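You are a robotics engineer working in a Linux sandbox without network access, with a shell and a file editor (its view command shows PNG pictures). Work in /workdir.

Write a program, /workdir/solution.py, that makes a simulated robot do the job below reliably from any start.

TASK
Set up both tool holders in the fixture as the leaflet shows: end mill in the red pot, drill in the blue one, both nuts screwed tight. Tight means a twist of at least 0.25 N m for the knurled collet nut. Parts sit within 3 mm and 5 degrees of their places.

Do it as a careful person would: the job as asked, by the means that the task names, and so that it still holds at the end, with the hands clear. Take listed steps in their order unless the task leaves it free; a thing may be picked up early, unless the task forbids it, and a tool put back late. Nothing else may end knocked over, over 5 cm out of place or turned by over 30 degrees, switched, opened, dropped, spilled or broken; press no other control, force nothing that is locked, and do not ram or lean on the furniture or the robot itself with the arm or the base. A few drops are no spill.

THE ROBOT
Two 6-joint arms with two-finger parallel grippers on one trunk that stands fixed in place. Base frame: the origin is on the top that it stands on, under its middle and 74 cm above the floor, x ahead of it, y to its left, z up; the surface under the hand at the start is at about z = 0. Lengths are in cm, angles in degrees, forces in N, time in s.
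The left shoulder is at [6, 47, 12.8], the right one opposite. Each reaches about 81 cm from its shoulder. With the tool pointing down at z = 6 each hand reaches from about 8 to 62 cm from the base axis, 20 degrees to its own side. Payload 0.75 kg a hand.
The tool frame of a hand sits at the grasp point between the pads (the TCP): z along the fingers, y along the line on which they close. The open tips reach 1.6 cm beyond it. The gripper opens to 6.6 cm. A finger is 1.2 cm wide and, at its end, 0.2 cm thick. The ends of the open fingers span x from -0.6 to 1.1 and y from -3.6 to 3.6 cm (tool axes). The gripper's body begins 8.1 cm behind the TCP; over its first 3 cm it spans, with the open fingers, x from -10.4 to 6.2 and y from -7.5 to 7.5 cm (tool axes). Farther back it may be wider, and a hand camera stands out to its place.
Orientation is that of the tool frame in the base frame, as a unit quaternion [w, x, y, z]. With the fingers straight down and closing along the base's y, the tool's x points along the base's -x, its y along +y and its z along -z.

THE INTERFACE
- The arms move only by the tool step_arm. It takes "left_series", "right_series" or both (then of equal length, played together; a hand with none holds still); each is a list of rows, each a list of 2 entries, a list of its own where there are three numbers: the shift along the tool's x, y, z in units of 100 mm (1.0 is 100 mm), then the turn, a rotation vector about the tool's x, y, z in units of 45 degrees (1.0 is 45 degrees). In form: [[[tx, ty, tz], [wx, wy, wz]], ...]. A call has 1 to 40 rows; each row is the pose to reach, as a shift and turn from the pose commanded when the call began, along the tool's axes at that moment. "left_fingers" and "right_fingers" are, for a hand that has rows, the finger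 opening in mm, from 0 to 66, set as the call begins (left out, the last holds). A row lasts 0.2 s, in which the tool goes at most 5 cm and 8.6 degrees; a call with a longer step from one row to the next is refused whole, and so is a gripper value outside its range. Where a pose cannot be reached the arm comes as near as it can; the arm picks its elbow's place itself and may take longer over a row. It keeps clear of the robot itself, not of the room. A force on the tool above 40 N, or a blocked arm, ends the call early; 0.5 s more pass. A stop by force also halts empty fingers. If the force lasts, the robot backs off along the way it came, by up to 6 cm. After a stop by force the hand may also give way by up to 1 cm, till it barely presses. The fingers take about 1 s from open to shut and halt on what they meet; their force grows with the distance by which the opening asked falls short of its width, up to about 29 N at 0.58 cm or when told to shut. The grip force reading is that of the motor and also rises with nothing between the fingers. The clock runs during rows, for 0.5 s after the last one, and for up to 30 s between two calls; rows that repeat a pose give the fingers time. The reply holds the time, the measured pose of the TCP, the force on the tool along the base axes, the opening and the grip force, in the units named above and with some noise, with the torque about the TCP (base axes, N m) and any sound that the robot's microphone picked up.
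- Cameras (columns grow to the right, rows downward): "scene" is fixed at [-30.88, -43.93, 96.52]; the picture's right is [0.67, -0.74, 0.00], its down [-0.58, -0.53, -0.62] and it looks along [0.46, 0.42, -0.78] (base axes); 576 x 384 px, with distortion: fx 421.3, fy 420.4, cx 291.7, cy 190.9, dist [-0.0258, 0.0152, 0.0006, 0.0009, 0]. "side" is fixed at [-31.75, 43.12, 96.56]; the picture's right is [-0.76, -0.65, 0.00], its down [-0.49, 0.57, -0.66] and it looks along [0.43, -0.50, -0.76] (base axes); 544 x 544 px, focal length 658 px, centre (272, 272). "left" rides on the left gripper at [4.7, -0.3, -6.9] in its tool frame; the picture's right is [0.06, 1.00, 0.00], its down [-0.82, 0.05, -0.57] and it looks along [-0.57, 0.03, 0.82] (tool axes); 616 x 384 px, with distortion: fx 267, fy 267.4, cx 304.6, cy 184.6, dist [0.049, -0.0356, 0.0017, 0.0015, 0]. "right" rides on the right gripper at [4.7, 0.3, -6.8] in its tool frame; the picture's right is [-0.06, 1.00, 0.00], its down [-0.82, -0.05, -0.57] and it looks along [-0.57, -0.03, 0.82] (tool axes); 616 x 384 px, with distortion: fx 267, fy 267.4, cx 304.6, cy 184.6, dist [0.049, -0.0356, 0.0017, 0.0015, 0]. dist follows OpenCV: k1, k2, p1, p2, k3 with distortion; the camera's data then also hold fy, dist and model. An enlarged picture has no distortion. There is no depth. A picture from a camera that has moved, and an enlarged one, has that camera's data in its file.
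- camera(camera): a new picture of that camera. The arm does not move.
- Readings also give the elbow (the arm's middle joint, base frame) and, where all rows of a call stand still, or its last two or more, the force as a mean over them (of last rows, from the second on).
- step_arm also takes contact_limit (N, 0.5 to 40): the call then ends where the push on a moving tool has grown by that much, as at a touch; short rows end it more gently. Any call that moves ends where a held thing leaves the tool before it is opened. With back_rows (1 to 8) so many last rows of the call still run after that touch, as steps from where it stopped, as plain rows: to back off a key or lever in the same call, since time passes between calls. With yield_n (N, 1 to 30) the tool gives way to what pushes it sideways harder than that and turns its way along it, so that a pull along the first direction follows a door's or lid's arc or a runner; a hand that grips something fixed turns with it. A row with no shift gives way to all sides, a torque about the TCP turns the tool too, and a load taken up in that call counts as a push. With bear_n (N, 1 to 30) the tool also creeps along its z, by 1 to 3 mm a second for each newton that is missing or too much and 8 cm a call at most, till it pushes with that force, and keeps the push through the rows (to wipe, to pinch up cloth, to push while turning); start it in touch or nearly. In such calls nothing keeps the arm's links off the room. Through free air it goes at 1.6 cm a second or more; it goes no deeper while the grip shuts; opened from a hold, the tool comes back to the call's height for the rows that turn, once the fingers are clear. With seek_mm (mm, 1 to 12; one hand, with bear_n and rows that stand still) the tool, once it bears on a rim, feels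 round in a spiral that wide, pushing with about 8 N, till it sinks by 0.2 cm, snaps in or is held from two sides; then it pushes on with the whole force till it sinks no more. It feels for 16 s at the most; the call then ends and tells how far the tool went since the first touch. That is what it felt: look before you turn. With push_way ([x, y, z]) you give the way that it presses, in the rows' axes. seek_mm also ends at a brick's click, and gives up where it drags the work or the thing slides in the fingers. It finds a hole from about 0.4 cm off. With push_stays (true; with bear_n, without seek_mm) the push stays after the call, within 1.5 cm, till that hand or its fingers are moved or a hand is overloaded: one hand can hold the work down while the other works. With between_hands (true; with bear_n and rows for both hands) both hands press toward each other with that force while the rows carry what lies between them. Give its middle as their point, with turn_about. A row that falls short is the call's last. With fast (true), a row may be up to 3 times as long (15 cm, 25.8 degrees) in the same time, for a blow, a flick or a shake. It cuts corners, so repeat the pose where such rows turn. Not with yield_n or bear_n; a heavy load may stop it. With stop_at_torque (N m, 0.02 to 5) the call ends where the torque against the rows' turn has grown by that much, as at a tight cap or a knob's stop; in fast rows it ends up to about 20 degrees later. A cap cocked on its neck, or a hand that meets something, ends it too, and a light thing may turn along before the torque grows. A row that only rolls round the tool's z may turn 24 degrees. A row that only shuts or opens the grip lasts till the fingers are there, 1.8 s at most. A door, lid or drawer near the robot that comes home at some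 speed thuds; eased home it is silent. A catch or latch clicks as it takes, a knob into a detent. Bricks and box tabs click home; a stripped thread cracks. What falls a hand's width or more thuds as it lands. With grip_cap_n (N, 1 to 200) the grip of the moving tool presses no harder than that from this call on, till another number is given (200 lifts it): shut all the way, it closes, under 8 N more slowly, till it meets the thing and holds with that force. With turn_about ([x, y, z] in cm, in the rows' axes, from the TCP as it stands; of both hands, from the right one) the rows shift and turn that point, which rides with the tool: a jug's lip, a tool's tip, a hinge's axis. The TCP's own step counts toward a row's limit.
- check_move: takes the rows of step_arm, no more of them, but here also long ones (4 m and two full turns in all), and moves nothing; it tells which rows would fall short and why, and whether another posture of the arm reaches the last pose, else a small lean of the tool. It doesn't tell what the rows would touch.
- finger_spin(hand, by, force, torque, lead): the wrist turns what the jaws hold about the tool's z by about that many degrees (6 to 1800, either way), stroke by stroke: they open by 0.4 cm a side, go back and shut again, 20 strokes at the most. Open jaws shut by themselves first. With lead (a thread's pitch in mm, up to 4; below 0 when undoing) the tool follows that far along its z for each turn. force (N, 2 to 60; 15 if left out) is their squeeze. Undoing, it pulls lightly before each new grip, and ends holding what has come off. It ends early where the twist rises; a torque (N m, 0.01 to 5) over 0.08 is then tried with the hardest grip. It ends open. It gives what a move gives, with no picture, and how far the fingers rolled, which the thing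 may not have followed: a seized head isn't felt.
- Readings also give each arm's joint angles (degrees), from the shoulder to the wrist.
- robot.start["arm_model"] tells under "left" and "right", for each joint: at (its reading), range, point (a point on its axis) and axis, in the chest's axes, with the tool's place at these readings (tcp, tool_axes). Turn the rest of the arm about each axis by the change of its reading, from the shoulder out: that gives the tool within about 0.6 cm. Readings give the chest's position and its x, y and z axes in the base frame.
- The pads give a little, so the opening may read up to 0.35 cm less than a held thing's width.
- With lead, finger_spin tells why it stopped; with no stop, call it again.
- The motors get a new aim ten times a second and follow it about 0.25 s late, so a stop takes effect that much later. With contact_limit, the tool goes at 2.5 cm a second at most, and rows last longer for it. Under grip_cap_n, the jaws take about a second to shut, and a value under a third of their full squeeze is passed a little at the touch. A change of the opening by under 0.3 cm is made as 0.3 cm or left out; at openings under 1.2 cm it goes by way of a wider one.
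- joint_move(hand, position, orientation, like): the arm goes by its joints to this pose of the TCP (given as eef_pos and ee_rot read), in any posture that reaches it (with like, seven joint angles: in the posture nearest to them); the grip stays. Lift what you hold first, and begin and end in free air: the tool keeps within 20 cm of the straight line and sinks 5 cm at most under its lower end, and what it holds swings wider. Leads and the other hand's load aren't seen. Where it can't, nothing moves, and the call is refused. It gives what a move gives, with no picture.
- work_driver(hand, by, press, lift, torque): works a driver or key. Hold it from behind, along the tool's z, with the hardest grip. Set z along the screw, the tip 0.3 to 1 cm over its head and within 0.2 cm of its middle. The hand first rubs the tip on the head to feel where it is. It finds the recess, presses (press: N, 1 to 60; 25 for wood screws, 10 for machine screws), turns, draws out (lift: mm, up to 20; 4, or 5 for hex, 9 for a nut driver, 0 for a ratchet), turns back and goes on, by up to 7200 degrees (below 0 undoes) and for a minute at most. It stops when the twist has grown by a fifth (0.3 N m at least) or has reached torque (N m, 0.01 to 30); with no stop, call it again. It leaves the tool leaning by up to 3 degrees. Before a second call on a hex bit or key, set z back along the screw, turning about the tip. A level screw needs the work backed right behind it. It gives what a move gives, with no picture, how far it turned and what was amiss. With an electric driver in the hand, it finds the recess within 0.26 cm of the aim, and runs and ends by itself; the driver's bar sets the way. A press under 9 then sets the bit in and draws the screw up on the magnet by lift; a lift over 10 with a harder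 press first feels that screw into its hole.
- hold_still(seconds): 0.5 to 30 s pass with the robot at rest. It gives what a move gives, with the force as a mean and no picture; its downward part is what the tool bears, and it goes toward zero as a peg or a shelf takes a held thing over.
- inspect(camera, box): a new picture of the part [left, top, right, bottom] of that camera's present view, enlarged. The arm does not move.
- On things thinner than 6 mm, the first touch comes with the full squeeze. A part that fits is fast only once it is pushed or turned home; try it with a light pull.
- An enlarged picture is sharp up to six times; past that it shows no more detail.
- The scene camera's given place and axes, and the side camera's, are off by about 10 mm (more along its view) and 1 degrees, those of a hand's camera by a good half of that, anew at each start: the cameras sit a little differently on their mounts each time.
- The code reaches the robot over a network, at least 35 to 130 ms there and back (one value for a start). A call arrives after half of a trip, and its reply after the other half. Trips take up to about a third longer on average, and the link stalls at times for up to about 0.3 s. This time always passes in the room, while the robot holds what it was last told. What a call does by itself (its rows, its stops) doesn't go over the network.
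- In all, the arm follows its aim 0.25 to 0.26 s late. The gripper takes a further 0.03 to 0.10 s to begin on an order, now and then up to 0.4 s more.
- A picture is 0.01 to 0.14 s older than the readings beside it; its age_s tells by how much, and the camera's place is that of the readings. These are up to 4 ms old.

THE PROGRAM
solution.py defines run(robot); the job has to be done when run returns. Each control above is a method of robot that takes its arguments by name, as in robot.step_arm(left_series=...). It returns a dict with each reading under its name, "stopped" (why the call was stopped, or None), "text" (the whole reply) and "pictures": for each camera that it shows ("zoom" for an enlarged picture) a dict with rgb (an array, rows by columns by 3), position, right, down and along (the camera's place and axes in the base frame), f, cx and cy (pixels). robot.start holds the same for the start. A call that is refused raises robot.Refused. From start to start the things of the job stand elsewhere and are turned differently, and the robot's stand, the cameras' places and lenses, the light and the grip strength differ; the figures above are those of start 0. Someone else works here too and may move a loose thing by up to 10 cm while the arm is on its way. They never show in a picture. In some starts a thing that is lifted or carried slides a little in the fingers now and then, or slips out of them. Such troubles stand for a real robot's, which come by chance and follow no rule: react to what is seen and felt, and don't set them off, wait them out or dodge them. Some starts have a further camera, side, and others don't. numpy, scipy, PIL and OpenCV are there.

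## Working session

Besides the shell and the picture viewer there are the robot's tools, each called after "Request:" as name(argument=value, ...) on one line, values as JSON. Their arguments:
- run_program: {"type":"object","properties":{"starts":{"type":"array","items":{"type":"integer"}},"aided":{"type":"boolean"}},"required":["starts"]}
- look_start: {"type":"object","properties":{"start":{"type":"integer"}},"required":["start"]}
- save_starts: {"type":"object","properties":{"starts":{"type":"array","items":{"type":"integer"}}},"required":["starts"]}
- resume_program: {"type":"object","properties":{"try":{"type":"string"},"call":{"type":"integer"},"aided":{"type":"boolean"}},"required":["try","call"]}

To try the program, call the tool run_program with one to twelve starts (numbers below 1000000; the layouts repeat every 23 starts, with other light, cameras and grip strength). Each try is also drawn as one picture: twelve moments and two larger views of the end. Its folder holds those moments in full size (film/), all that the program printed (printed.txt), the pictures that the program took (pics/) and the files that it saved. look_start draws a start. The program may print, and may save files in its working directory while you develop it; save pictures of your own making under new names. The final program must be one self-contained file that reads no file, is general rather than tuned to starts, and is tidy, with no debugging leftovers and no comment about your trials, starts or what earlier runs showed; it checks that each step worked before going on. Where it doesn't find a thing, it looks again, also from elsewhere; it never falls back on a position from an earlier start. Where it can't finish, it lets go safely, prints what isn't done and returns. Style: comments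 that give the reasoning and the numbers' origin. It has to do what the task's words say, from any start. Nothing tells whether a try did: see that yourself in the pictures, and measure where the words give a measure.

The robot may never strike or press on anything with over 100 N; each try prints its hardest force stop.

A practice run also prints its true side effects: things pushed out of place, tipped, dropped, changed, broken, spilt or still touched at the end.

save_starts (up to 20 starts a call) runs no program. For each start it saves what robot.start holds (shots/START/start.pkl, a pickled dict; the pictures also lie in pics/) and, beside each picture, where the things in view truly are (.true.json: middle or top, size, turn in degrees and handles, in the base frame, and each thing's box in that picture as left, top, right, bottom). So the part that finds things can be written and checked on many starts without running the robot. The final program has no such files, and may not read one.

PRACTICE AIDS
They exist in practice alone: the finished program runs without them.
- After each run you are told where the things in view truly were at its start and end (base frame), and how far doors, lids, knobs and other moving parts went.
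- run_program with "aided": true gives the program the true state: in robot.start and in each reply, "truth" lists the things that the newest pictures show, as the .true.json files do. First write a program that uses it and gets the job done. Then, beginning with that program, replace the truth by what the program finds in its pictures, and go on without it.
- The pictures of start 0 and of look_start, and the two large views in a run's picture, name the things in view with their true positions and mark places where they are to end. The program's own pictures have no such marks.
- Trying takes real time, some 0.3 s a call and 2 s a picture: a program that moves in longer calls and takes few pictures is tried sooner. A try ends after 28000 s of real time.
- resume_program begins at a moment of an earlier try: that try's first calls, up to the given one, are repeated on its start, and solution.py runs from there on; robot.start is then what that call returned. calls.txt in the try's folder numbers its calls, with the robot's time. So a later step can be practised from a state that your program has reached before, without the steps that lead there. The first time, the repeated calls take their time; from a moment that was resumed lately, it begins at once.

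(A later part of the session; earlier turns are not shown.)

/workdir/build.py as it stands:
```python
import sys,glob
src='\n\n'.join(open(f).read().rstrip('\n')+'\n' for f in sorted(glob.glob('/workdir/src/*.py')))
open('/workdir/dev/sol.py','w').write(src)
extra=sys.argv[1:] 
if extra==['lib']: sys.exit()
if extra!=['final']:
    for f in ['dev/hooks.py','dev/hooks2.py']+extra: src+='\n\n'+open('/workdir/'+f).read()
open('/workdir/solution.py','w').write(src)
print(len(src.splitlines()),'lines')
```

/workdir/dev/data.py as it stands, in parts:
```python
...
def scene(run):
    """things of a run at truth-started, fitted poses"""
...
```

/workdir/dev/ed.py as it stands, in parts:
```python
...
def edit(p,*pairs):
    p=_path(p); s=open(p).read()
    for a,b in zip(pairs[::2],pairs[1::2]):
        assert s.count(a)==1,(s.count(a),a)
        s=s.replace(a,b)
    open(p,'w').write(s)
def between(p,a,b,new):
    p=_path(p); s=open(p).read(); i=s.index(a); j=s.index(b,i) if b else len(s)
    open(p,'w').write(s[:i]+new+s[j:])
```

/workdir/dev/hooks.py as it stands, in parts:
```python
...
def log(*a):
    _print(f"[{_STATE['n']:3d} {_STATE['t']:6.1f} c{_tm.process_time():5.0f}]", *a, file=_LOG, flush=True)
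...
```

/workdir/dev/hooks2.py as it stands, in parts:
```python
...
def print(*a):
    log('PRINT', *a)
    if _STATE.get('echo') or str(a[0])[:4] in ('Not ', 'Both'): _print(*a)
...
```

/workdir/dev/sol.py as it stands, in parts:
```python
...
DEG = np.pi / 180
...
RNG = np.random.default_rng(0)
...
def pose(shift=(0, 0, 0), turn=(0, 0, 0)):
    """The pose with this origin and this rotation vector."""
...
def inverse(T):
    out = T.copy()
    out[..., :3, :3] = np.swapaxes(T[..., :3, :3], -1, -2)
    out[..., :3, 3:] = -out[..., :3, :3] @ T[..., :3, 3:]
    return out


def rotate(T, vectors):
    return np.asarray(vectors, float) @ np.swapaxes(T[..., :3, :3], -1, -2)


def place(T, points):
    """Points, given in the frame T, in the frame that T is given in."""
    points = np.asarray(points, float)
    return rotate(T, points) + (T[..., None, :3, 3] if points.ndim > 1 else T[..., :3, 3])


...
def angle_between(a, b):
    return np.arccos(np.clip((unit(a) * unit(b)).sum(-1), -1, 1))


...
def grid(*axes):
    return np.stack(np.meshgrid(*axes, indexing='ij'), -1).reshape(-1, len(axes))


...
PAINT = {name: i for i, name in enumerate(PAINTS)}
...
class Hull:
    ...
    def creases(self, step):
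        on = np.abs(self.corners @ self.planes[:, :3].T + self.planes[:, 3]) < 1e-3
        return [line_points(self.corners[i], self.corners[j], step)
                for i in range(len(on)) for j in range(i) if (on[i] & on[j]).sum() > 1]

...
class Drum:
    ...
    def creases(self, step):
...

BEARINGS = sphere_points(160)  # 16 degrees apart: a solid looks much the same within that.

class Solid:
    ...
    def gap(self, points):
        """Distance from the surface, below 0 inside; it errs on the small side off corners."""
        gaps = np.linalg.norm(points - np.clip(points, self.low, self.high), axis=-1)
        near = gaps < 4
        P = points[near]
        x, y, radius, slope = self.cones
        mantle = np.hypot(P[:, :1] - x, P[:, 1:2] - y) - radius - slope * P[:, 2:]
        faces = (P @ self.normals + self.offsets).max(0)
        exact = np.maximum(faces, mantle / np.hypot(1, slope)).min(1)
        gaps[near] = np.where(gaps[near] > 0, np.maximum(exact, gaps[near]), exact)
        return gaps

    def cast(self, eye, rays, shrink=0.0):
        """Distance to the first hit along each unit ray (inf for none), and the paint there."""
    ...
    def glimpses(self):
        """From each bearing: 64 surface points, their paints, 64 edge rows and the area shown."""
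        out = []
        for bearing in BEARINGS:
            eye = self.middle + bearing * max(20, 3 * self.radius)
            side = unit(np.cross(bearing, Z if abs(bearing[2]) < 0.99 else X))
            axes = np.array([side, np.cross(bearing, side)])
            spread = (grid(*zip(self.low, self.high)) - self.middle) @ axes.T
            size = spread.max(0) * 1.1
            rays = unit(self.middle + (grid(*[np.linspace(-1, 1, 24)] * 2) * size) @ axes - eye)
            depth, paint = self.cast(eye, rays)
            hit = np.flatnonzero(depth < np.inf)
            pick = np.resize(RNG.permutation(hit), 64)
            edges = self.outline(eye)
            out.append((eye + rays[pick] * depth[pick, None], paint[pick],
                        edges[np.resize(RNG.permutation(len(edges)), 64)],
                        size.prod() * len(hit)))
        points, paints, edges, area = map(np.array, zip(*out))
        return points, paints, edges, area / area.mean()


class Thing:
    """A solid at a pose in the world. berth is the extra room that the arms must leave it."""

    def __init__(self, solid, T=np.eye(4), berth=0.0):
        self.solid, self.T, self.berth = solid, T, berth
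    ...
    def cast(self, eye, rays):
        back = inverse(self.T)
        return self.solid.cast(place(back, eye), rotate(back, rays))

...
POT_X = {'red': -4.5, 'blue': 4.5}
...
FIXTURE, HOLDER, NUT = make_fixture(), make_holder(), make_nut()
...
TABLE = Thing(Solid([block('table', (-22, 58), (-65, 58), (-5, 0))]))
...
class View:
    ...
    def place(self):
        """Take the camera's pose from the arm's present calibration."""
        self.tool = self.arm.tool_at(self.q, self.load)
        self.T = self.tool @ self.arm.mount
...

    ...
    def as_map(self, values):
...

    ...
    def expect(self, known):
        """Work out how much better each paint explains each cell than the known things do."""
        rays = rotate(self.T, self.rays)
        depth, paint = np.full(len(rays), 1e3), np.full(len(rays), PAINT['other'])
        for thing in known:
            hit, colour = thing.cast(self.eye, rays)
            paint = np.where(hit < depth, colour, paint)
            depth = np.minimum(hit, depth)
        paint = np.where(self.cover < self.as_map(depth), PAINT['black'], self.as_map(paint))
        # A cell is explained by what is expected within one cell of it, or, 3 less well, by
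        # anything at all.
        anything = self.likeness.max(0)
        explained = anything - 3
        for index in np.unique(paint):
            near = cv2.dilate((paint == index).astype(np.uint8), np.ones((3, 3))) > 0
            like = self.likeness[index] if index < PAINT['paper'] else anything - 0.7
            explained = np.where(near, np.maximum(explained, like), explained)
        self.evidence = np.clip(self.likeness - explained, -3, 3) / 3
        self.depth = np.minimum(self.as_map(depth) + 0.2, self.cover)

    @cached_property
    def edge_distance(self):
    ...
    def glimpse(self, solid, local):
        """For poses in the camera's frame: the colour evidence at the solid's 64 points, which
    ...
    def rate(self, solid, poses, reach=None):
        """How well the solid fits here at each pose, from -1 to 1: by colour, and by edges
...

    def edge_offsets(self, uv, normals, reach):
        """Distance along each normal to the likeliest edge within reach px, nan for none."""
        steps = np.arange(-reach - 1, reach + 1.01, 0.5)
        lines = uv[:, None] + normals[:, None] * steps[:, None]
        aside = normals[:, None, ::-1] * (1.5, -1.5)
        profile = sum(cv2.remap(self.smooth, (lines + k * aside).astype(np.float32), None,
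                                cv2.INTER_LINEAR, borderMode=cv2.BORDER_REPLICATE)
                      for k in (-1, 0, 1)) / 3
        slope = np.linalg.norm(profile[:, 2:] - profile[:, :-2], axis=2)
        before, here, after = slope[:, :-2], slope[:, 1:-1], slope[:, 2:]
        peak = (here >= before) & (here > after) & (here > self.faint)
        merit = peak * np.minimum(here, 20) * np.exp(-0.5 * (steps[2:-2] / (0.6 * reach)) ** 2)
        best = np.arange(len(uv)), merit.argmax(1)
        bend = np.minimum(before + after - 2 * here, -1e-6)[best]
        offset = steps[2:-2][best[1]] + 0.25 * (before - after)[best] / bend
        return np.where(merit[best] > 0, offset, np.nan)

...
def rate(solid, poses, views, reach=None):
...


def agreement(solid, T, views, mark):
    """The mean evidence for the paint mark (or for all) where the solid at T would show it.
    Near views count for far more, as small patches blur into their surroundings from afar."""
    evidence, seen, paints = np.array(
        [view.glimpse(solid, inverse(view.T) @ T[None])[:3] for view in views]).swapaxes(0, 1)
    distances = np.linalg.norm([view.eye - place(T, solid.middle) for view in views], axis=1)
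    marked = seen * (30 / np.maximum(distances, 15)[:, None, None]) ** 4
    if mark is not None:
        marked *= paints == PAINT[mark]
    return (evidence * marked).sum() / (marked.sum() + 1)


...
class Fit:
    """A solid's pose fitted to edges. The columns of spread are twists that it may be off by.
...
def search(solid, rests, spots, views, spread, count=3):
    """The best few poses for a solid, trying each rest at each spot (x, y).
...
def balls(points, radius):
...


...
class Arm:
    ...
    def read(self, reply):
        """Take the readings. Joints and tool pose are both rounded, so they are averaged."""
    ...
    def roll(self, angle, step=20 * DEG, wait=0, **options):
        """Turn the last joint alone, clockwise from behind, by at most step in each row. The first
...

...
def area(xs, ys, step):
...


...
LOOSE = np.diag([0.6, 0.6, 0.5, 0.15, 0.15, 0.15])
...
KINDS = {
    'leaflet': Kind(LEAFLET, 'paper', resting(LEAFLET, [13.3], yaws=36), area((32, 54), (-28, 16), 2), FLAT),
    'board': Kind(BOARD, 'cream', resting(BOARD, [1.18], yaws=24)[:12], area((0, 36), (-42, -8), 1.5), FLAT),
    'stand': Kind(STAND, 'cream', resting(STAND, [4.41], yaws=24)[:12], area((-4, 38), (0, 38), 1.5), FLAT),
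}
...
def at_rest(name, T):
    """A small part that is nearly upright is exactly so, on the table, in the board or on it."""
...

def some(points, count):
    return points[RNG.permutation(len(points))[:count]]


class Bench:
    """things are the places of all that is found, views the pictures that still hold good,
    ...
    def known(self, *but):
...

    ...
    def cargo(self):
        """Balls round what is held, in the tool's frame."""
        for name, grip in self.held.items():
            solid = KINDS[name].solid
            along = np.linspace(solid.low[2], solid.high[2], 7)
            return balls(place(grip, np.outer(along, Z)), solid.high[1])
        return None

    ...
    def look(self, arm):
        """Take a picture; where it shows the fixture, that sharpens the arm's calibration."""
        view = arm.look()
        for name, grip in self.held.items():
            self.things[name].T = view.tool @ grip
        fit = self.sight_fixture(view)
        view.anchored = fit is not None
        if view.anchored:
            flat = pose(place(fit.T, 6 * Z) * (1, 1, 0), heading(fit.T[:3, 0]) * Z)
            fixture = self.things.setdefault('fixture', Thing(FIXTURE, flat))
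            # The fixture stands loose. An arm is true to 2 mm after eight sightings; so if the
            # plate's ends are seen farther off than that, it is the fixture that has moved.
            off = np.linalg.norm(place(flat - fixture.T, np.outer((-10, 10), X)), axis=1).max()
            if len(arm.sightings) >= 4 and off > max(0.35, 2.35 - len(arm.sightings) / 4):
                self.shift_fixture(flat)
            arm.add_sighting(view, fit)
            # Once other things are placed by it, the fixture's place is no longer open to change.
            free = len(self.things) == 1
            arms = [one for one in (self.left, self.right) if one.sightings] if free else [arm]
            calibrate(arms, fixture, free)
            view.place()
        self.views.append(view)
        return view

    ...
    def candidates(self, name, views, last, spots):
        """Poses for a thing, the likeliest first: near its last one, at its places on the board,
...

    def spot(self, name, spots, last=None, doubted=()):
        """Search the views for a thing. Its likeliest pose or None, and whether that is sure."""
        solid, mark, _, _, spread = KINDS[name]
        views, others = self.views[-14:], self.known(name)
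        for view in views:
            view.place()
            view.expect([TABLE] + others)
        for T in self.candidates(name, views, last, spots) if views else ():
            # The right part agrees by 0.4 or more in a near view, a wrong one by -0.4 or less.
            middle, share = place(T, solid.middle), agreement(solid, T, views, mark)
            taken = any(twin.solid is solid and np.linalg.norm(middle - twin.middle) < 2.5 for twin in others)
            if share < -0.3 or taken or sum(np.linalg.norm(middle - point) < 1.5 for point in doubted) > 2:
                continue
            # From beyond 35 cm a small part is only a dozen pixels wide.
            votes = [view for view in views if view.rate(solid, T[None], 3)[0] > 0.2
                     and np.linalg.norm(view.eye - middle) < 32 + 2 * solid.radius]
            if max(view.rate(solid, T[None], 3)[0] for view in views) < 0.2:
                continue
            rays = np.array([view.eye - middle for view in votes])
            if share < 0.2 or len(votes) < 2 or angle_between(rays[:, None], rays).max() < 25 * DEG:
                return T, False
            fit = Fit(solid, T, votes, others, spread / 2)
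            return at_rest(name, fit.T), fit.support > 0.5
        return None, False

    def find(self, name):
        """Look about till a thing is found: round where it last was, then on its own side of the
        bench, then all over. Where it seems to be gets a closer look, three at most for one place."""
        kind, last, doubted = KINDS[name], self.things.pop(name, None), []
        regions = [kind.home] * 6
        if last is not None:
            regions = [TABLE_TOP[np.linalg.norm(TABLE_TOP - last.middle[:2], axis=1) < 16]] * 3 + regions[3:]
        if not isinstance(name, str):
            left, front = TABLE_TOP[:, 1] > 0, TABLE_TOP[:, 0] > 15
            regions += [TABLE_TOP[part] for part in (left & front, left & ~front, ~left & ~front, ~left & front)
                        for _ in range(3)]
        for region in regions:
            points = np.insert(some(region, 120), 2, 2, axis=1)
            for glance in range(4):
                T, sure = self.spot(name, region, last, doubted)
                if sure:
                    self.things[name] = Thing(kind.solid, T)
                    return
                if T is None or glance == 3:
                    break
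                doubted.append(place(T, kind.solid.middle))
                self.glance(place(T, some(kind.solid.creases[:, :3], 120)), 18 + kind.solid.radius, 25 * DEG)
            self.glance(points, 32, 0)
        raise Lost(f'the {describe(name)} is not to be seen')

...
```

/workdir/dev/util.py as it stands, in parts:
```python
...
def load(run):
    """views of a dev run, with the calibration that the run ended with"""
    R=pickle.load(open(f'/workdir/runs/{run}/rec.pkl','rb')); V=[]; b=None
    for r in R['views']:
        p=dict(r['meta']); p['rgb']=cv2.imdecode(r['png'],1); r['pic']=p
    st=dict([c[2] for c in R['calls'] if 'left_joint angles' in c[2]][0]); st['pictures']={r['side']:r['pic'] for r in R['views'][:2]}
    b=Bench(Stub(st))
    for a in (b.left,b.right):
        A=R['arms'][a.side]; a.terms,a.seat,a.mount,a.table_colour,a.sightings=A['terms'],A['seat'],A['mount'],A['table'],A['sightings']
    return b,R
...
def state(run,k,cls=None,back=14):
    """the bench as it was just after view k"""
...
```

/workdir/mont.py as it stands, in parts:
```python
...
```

```bash
cd /workdir/dev; cat ed.py; cp -r ../src /tmp/src_2400; cat > e1.py <<'E'
from ed import *
edit('20_solids',
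'''        """Distance from the surface, below 0 inside; it errs on the small side off corners."""
        gaps = np.linalg.norm(points - np.clip(points, self.low, self.high), axis=-1)
        near = gaps < 4''',
'''        """Distance from the surface, below 0 inside; it errs on the small side off corners.
        Beyond 7 cm (an arm's thickness and its margin), the distance from the bounding box will do."""
        gaps = np.linalg.norm(points - np.clip(points, self.low, self.high), axis=-1)
        near = gaps < 7''',
'''        return points, paints, edges, area / area.mean()
''','''        return points, paints, edges, area / area.mean()

    @cached_property
    def skin(self):
        """Some 250 points all over the surface."""
        return np.vstack([some(self.creases[:, :3], 90), self.glimpses[0][:, 0]])
''',
'''BEARINGS = sphere_points''','''def some(points, count):
    return points[RNG.permutation(len(points))[:count]]


BEARINGS = sphere_points''')
edit('50_bench','''def some(points, count):
    return points[RNG.permutation(len(points))[:count]]


''','',
'''        """Balls round what is held, in the tool's frame."""
        for name, grip in self.held.items():
            solid = KINDS[name].solid
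            along = np.linspace(solid.low[2], solid.high[2], 7)
            return balls(place(grip, np.outer(along, Z)), solid.high[1])
''','''        """Small balls all over what is held, in the tool's frame."""
        for name, grip in self.held.items():
            return balls(place(grip, KINDS[name].solid.skin), 0.3)
''',
'''        self.views.append(view)
        return view''','''        self.views = self.views[-13:] + [view]
        return view''')
between('50_bench','    def spot(self','    def find(self','''    def spot(self, name, spots, last=None, doubted=()):
        """Search the views for a thing. Its pose and True if two near views from different sides
        show it; else the pose that is most worth a closer look, or None, and False."""
        solid, mark, _, _, spread = KINDS[name]
        views, others, hopes = self.views, self.known(name), [(0, None)]
        for view in views:
            view.place()
            view.expect([TABLE] + others)
        for T in self.candidates(name, views, last, spots) if views else ():
            middle = place(T, solid.middle)
            if any(twin.solid is solid and np.linalg.norm(middle - twin.middle) < 2.5 for twin in others):
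                continue
            scores, poses = map(np.array, zip(*[view.witness(solid, T) for view in views]))
            # The right part agrees by 0.4 or more in a near view, a wrong one by -0.4 or less.
            share = agreement(solid, poses, views, mark)
            # From beyond 35 cm a small part is only a dozen pixels wide.
            rays = np.array([view.eye for view in views]) - middle
            votes = np.flatnonzero((scores > 0.25) & (np.linalg.norm(rays, axis=1) < 32 + 2 * solid.radius))
            if share > 0.1 and len(votes) > 1 and angle_between(rays[votes, None], rays[votes]).max() > 25 * DEG:
                # A holder that is taken end for end still has up to 0.45 of its edges supported.
                supports = [Fit(solid, poses[k], [views[k]], others, spread / 2).support for k in votes]
                if np.mean(supports) > (0.55 if solid is HOLDER else 0.42):
                    return at_rest(name, Fit(solid, T, [views[k] for k in votes], others, spread / 2).T), True
            doubts = sum(np.linalg.norm(middle - point) < 1.5 for point in doubted)
            if share > -0.3 and scores.max() > 0.25 and doubts < 4:
                hopes.append(((scores.max() + share + 0.3) / (1 + doubts / 2), T))
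        return max(hopes, key=lambda hope: hope[0])[1], False

''')
edit('50_bench','three at most for one place','four at most for one place')
edit('30_vision','''    def edge_offsets(self''','''    def witness(self, solid, T):
        """The best rating within 6 mm of T across the line of sight, and the pose that has it.
        Far from the fixture, an arm's calibration may be off by that much."""
        shifts = grid(*[np.linspace(-0.6, 0.6, 9)] * 2, (0,))
        poses = pose(rotate(self.T, shifts)) @ T
        scores = self.rate(solid, poses, 3) - 0.1 * np.linalg.norm(shifts, axis=1)
        return scores.max(), poses[scores.argmax()]

    @cached_property
    def texture(self):
        """The direction of the brightness slope, as a doubled angle so that its sign is lost."""
        shade = np.log(self.smooth.mean(-1) + 10)
        gx, gy = (cv2.Sobel(shade, cv2.CV_32F, *order) / 8 for order in ((1, 0), (0, 1)))
        return np.dstack([gx * gx - gy * gy, 2 * gx * gy]) / (gx * gx + gy * gy + 0.02 ** 2)[..., None]

    def repeats(self, earlier, thing):
        """Whether a held thing shows just where it did in an earlier view. In any light, its
        texture then matches 1.5 to 3 times as well as when the one picture is shifted by 4 px."""
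        shown = self.as_map(thing.cast(self.eye, rotate(self.T, self.rays))[0]) < self.cover - 0.5
        mask = cv2.resize(shown.astype(np.float32), tuple(self.size), interpolation=cv2.INTER_NEAREST)
        now, then = (view.texture * mask[..., None] for view in (self, earlier))
        matches = np.array([(now * np.roll(then, shift, 0)).sum() for shift in (0, 1, -1, 2, -2, 4, -4, 8, -8)])
        return matches.argmax() == 0 and matches[0] > 1.3 * matches[5:].max()

    def edge_offsets(self''',
'''def agreement(solid, T, views, mark):
    """The mean evidence for the paint mark (or for all) where the solid at T would show it.
    Near views count for far more, as small patches blur into their surroundings from afar."""
    evidence, seen, paints = np.array(
        [view.glimpse(solid, inverse(view.T) @ T[None])[:3] for view in views]).swapaxes(0, 1)
    distances = np.linalg.norm([view.eye - place(T, solid.middle) for view in views], axis=1)''',
'''def agreement(solid, poses, views, mark):
    """The mean evidence for the paint mark (or for all) where the solid would show it, at a pose
    for each view. Near views count for far more, as small patches blur from afar."""
    evidence, seen, paints = np.array(
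        [view.glimpse(solid, inverse(view.T) @ T[None])[:3] for view, T in zip(views, poses)]).swapaxes(0, 1)
    distances = np.linalg.norm([view.eye for view in views] - place(poses, solid.middle), axis=1)''',
'''        self.evidence = np.clip(self.likeness - explained, -3, 3) / 3
''','''        self.evidence = np.clip(self.likeness - explained, -3, 3) / 3
        # A mirror may show any colour, so no colour tells much against it.
        self.evidence[PAINT['mirror']].clip(-0.3, None, out=self.evidence[PAINT['mirror']])
''')
E
python3 e1.py; cd ..; python3 build.py lib; cat > dev/t45.py <<'E'
# replay of spot on the survey pictures: all candidates against the truth
from util import *
import re
def word(n): return {'holder':'holder','collet':n[0]+' collet','cutter':{'red':'mill','blue':'drill'}[n[0]],'nut':'nut'}[n[1]]
for run in sys.argv[1:]:
    b,R=load(run); s=int(run.split('start')[1])
    tr={}
    for f in glob.glob(f'/workdir/shots/{s}/pics/*.true.json'):
        t=json.load(open(f)); t=t if isinstance(t,list) else t['things']
        for x in t: tr[x['name'],tuple(x['centre'])]=x
    txt=open(f'/workdir/runs/{run}/log.txt').read(); m=re.search(r'\[ *(\d+) [^\]]*\] (choose|CHECK)',txt); n=int(m.group(1)) if m else 40
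    K=min(max(i for i,r in enumerate(R['views']) if r['n']<=n),15)
    h,R=state(run,K,Job); h.things={k:t for k,t in h.things.items() if isinstance(k,str)}
    fx=[x for x in tr.values() if 'fixture' in x['name']][0]; off=np.r_[np.array(fx['centre'][:2])-h.things['fixture'].T[:2,3],0]
    out=[]; t0=time.time()
    for name in [(c,p) for p in ('holder','collet','cutter','nut') for c in POT_X]:
        T,sure=h.spot(name,KINDS[name].home)
        if T is None: out.append(name[0][0]+name[1][:3]+' -'); continue
        mid=place(T,KINDS[name].solid.middle)+off
        x=min([x for x in tr.values() if word(name) in x['name']],key=lambda x:np.linalg.norm(x['centre']-mid))
        out.append(f"{name[0][0]}{name[1][:3]} {'S' if sure else '?'} {np.linalg.norm(x['centre']-mid):.1f} {abs(angle_between(T[:3,2],Z)/DEG-x['tilt']):.0f}")
        if sure: h.things[name]=Thing(KINDS[name].solid,T)
    print(run,K,' | '.join(out),'%.0fs'%(time.time()-t0),flush=True)
E
cd dev; ls ../runs/*/rec.pkl | tr '\n' ' ' | sed 's/..\/runs\///g; s/\/rec.pkl//g'; (python3 t45.py 025_start0 025_start2 025_start6 025_start7 > /tmp/o1 2>&1 &  python3 t45.py 025_start8 025_start9 025_start10 015_start11 >/tmp/o2 2>&1; wait); cat /tmp/o1 /tmp/o2
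```

```text
def _path(p): return '/workdir/'+p if '/' in p else f'/workdir/src/{p}.py'
def edit(p,*pairs):
    p=_path(p); s=open(p).read()
    for a,b in zip(pairs[::2],pairs[1::2]):
        assert s.count(a)==1,(s.count(a),a)
        s=s.replace(a,b)
    open(p,'w').write(s)
def between(p,a,b,new):
    p=_path(p); s=open(p).read(); i=s.index(a); j=s.index(b,i) if b else len(s)
    open(p,'w').write(s[:i]+new+s[j:])
008_start0 008_start11 008_start7 009_start0 009_start7 010_start0 010_start11 010_start14 010_start15 010_start16 010_start19 010_start2 010_start3 010_start4 010_start6 010_start7 010_start8 011_start11 011_start14 011_start3 012_start1 012_start10 012_start12 012_start13 012_start15 012_start16 012_start18 012_start2 012_start5 012_start6 012_start8 012_start9 013_start1 013_start6 013_start7 014_start1 014_start11 014_start14 014_start3 014_start6 014_start9 015_start1 015_start11 015_start13 015_start16 015_start3 015_start6 016_start13 017_start13 018_start13 019_start13 020_start13 021_start13 022_start13 023_start13 024_start13 025_start0 025_start10 025_start2 025_start6 025_start7 025_start8 025_start9 025_start0 13 rhol S 0.2 1 | bhol S 0.3 1 | rcol S 0.1 0 | bcol S 0.0 0 | rcut S 0.1 0 | bcut S 0.0 0 | rnut S 0.0 0 | bnut S 0.0 0 47s
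025_start2 15 rhol S 0.3 1 | bhol S 0.2 0 | rcol S 0.1 0 | bcol S 0.1 0 | rcut S 0.2 0 | bcut S 0.2 0 | rnut S 0.0 0 | bnut S 0.1 0 45s
025_start6 14 rhol S 0.2 0 | bhol S 0.1 1 | rcol S 0.1 0 | bcol S 0.2 0 | rcut S 0.2 0 | bcut S 0.2 0 | rnut S 0.2 0 | bnut S 0.1 0 40s
025_start7 12 rhol S 0.3 0 | bhol S 0.3 1 | rcol S 0.1 0 | bcol S 0.2 0 | rcut S 0.1 0 | bcut S 0.1 0 | rnut S 0.0 0 | bnut S 0.1 0 38s
025_start8 15 rhol S 0.2 0 | bhol S 0.1 0 | rcol S 0.2 0 | bcol S 0.1 0 | rcut S 0.1 0 | bcut S 0.0 0 | rnut S 0.0 0 | bnut S 0.0 0 61s
025_start9 15 rhol S 0.1 1 | bhol S 0.3 0 | rcol S 0.1 0 | bcol S 0.1 0 | rcut S 0.1 0 | bcut S 0.1 0 | rnut S 0.1 0 | bnut S 0.0 0 51s
025_start10 9 rhol S 1.3 0 | bhol ? 16.1 4 | rcol S 0.5 0 | bcol S 0.3 0 | rcut - | bcut S 0.4 0 | rnut S 0.6 0 | bnut S 0.4 0 28s
015_start11 9 rhol S 0.1 1 | bhol S 0.1 0 | rcol S 0.3 0 | bcol ? 0.2 2 | rcut S 0.4 0 | bcut ? 1.0 1 | rnut S 0.3 0 | bnut S 0.3 0 30s
```

```bash
cd /workdir/dev; grep -E "spot" ../runs/025_start10/log.txt | head -12 | cut -c1-150; cat > t46.py <<'E'
from util import *
run,K=sys.argv[1],int(sys.argv[2])
h,R=state(run,K,Job); h.things={k:t for k,t in h.things.items() if isinstance(k,str)}
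name=('red','holder'); solid=HOLDER; views=h.views; others=h.known(name)
for v in views: v.place(); v.expect([TABLE]+others)
for T in h.candidates(name,views,None,KINDS[name].home):
    mid=place(T,solid.middle); sc,ps=map(np.array,zip(*[v.witness(solid,T) for v in views]))
    d=np.array([np.linalg.norm(v.eye-mid) for v in views]); vo=np.flatnonzero((sc>.25)&(d<32+2*solid.radius))
    fs=[Fit(solid,ps[k],[views[k]],others,LOOSE/2) for k in vo]
    print(mid,angle_between(T[:3,2],Z)/DEG,sc,d.round(),'share %.2f'%agreement(solid,ps,views,None),[(round(f.support,2),f.count) for f in fs])
E
python3 t46.py 025_start10 9; python3 -c "
import json,glob
t=json.load(open(glob.glob('/workdir/shots/10/pics/*scene.true.json')[0])); t=t if isinstance(t,list) else t['things']
print([(x['name'],x['centre'],x['tilt'],x['yaw']) for x in t if 'holder' in x['name'] or 'fixture' in x['name']])"
```

```text
[ 19   51.3 c   11] spot leaflet True (array([44.12, -1.66, 13.31]), 0) (0.76, 398, 0.04)
[ 19   51.3 c   13] spot stand True (array([16.79, 15.72,  4.42]), 0) (0.8, 694, 0.02)
[ 19   51.3 c   15] spot ('red', 'holder') True (array([24.7 , 10.25,  2.47]), 94) (0.69, 1465, 0.09)
[ 19   51.3 c   17] spot ('blue', 'holder') True (array([16.33, 11.39,  2.98]), 65) (0.73, 978, 0.09)
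[ 19   51.3 c   18] spot board True (array([ 15.63, -23.46,   1.17]), 0) (0.89, 707, 0.06)
[ 19   51.3 c   20] spot ('red', 'collet') True (array([ 11.06, -17.92,   2.5 ]), 0) (0.62, 474, 0.04)
[ 19   51.3 c   22] spot ('blue', 'collet') True (array([  8.51, -24.55,   2.5 ]), 0) (0.66, 305, 0.13)
[ 19   51.3 c   24] spot ('red', 'cutter') True (array([ 23.24, -22.63,   4.95]), 0) (0.85, 390, 0.1)
[ 19   51.3 c   25] spot ('blue', 'cutter') True (array([ 20.78, -29.2 ,   4.9 ]), 0) (0.8, 245, 0.04)
[ 19   51.3 c   27] spot ('red', 'nut') True (array([ 17.27, -20.33,   3.28]), 0) (0.76, 608, 0.03)
[ 19   51.3 c   28] spot ('blue', 'nut') True (array([ 14.79, -26.9 ,   3.28]), 0) (0.81, 306, 0.1)
[ 37  108.3 c   37] spot ('red', 'holder') False None None
[23.62 10.46  2.93] 93.29988509576216 [ 0.05  0.63  0.52  0.31 -0.01  0.28  0.51  0.43] [55. 37. 45. 39. 35. 36. 35. 40.] share 0.60 [(np.float64(0.76), 317), (np.float64(0.63), 248), (np.float64(0.76), 123), (np.float64(0.64), 238), (np.float64(0.64), 275), (np.float64(0.69), 323)]
[22.81  7.37  2.43] 74.75192877506943 [-0.    0.26  0.22  0.07 -0.03  0.16  0.38  0.33] [53. 36. 43. 38. 36. 35. 35. 41.] share 0.55 [(np.float64(0.45), 254), (np.float64(0.43), 281), (np.float64(0.47), 334)]
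[36.4   1.73  3.17] 87.43465037470291 [0.16 0.   0.14 0.14 0.17 0.12 0.24 0.17] [51. 34. 45. 45. 41. 41. 47. 51.] share 0.31 []
[35.35 -1.82  2.74] 98.48932554439894 [0.02 0.   0.03 0.2  0.29 0.2  0.21 0.06] [48. 33. 43. 43. 42. 41. 47. 52.] share 0.33 [(np.float64(0.45), 331)]
[('tightening fixture', [18.3, -3.6, 5.0], 0, 14.0), ('tool holder', [16.6, 11.3, 3.1], 65, -144.0), ('tool holder', [24.9, 9.9, 2.5], 94, 139.0)]
```

```bash
cd /workdir; wc -l src/*; cat src/00_head* src/10_geom*
```

```text
    18 src/00_head.py
    70 src/10_geom.py
   231 src/20_solids.py
   122 src/25_shapes.py
   303 src/30_vision.py
   368 src/40_arm.py
   417 src/50_bench.py
   327 src/60_hands.py
   302 src/70_job.py
  2158 total
"""Set up two tool holders in the tightening fixture, in the order of the leaflet.

Lengths are in cm and angles in radians unless a name or comment says otherwise. A pose is a
4x4 matrix. The world frame is the robot's base frame, with the table top at z = 0.
"""
from collections import namedtuple
from contextlib import suppress
from functools import cached_property, lru_cache
from itertools import product

import cv2
import numpy as np
from scipy.spatial import ConvexHull
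from scipy.spatial.transform import Rotation

DEG = np.pi / 180
X, Y, Z = np.eye(3)
RNG = np.random.default_rng(0)
# ---------------------------------------------------------------------------------------------
# Poses. All of these take stacks of arguments as well as single ones.
# ---------------------------------------------------------------------------------------------

def unit(v):
    return v / (np.linalg.norm(v, axis=-1, keepdims=True) + 1e-12)


def pose(shift=(0, 0, 0), turn=(0, 0, 0)):
    """The pose with this origin and this rotation vector."""
    shift, turn = np.broadcast_arrays(np.asarray(shift, float), np.asarray(turn, float))
    T = np.zeros(shift.shape[:-1] + (4, 4))
    R = Rotation.from_rotvec(turn.reshape(-1, 3).copy()).as_matrix()
    T[..., :3, :3] = R.reshape(shift.shape + (3,))
    T[..., :3, 3] = shift
    T[..., 3, 3] = 1
    return T


def spin(axis, angle):
    return pose(turn=np.multiply.outer(angle, axis))


def twist(x):
    """The pose for six numbers: a shift and a rotation vector."""
    return pose(x[..., :3], x[..., 3:])


def untwist(T):
    turn = Rotation.from_matrix(T[..., :3, :3].reshape(-1, 3, 3)).as_rotvec()
    return np.concatenate([T[..., :3, 3], turn.reshape(T.shape[:-2] + (3,))], -1)


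def inverse(T):
    out = T.copy()
    out[..., :3, :3] = np.swapaxes(T[..., :3, :3], -1, -2)
    out[..., :3, 3:] = -out[..., :3, :3] @ T[..., :3, 3:]
    return out


def rotate(T, vectors):
    return np.asarray(vectors, float) @ np.swapaxes(T[..., :3, :3], -1, -2)


def place(T, points):
    """Points, given in the frame T, in the frame that T is given in."""
    points = np.asarray(points, float)
    return rotate(T, points) + (T[..., None, :3, 3] if points.ndim > 1 else T[..., :3, 3])


def aligning(a, b):
    """The smallest turn that takes direction a to direction b."""
    axis = np.cross(a, b)
    return pose(turn=unit(axis) * np.arctan2(np.linalg.norm(axis), a @ b))


def angle_between(a, b):
    return np.arccos(np.clip((unit(a) * unit(b)).sum(-1), -1, 1))


def heading(v):
    return np.arctan2(v[..., 1], v[..., 0])


def wrap(angle, period=2 * np.pi):
    return (angle + period / 2) % period - period / 2


def grid(*axes):
    return np.stack(np.meshgrid(*axes, indexing='ij'), -1).reshape(-1, len(axes))
```

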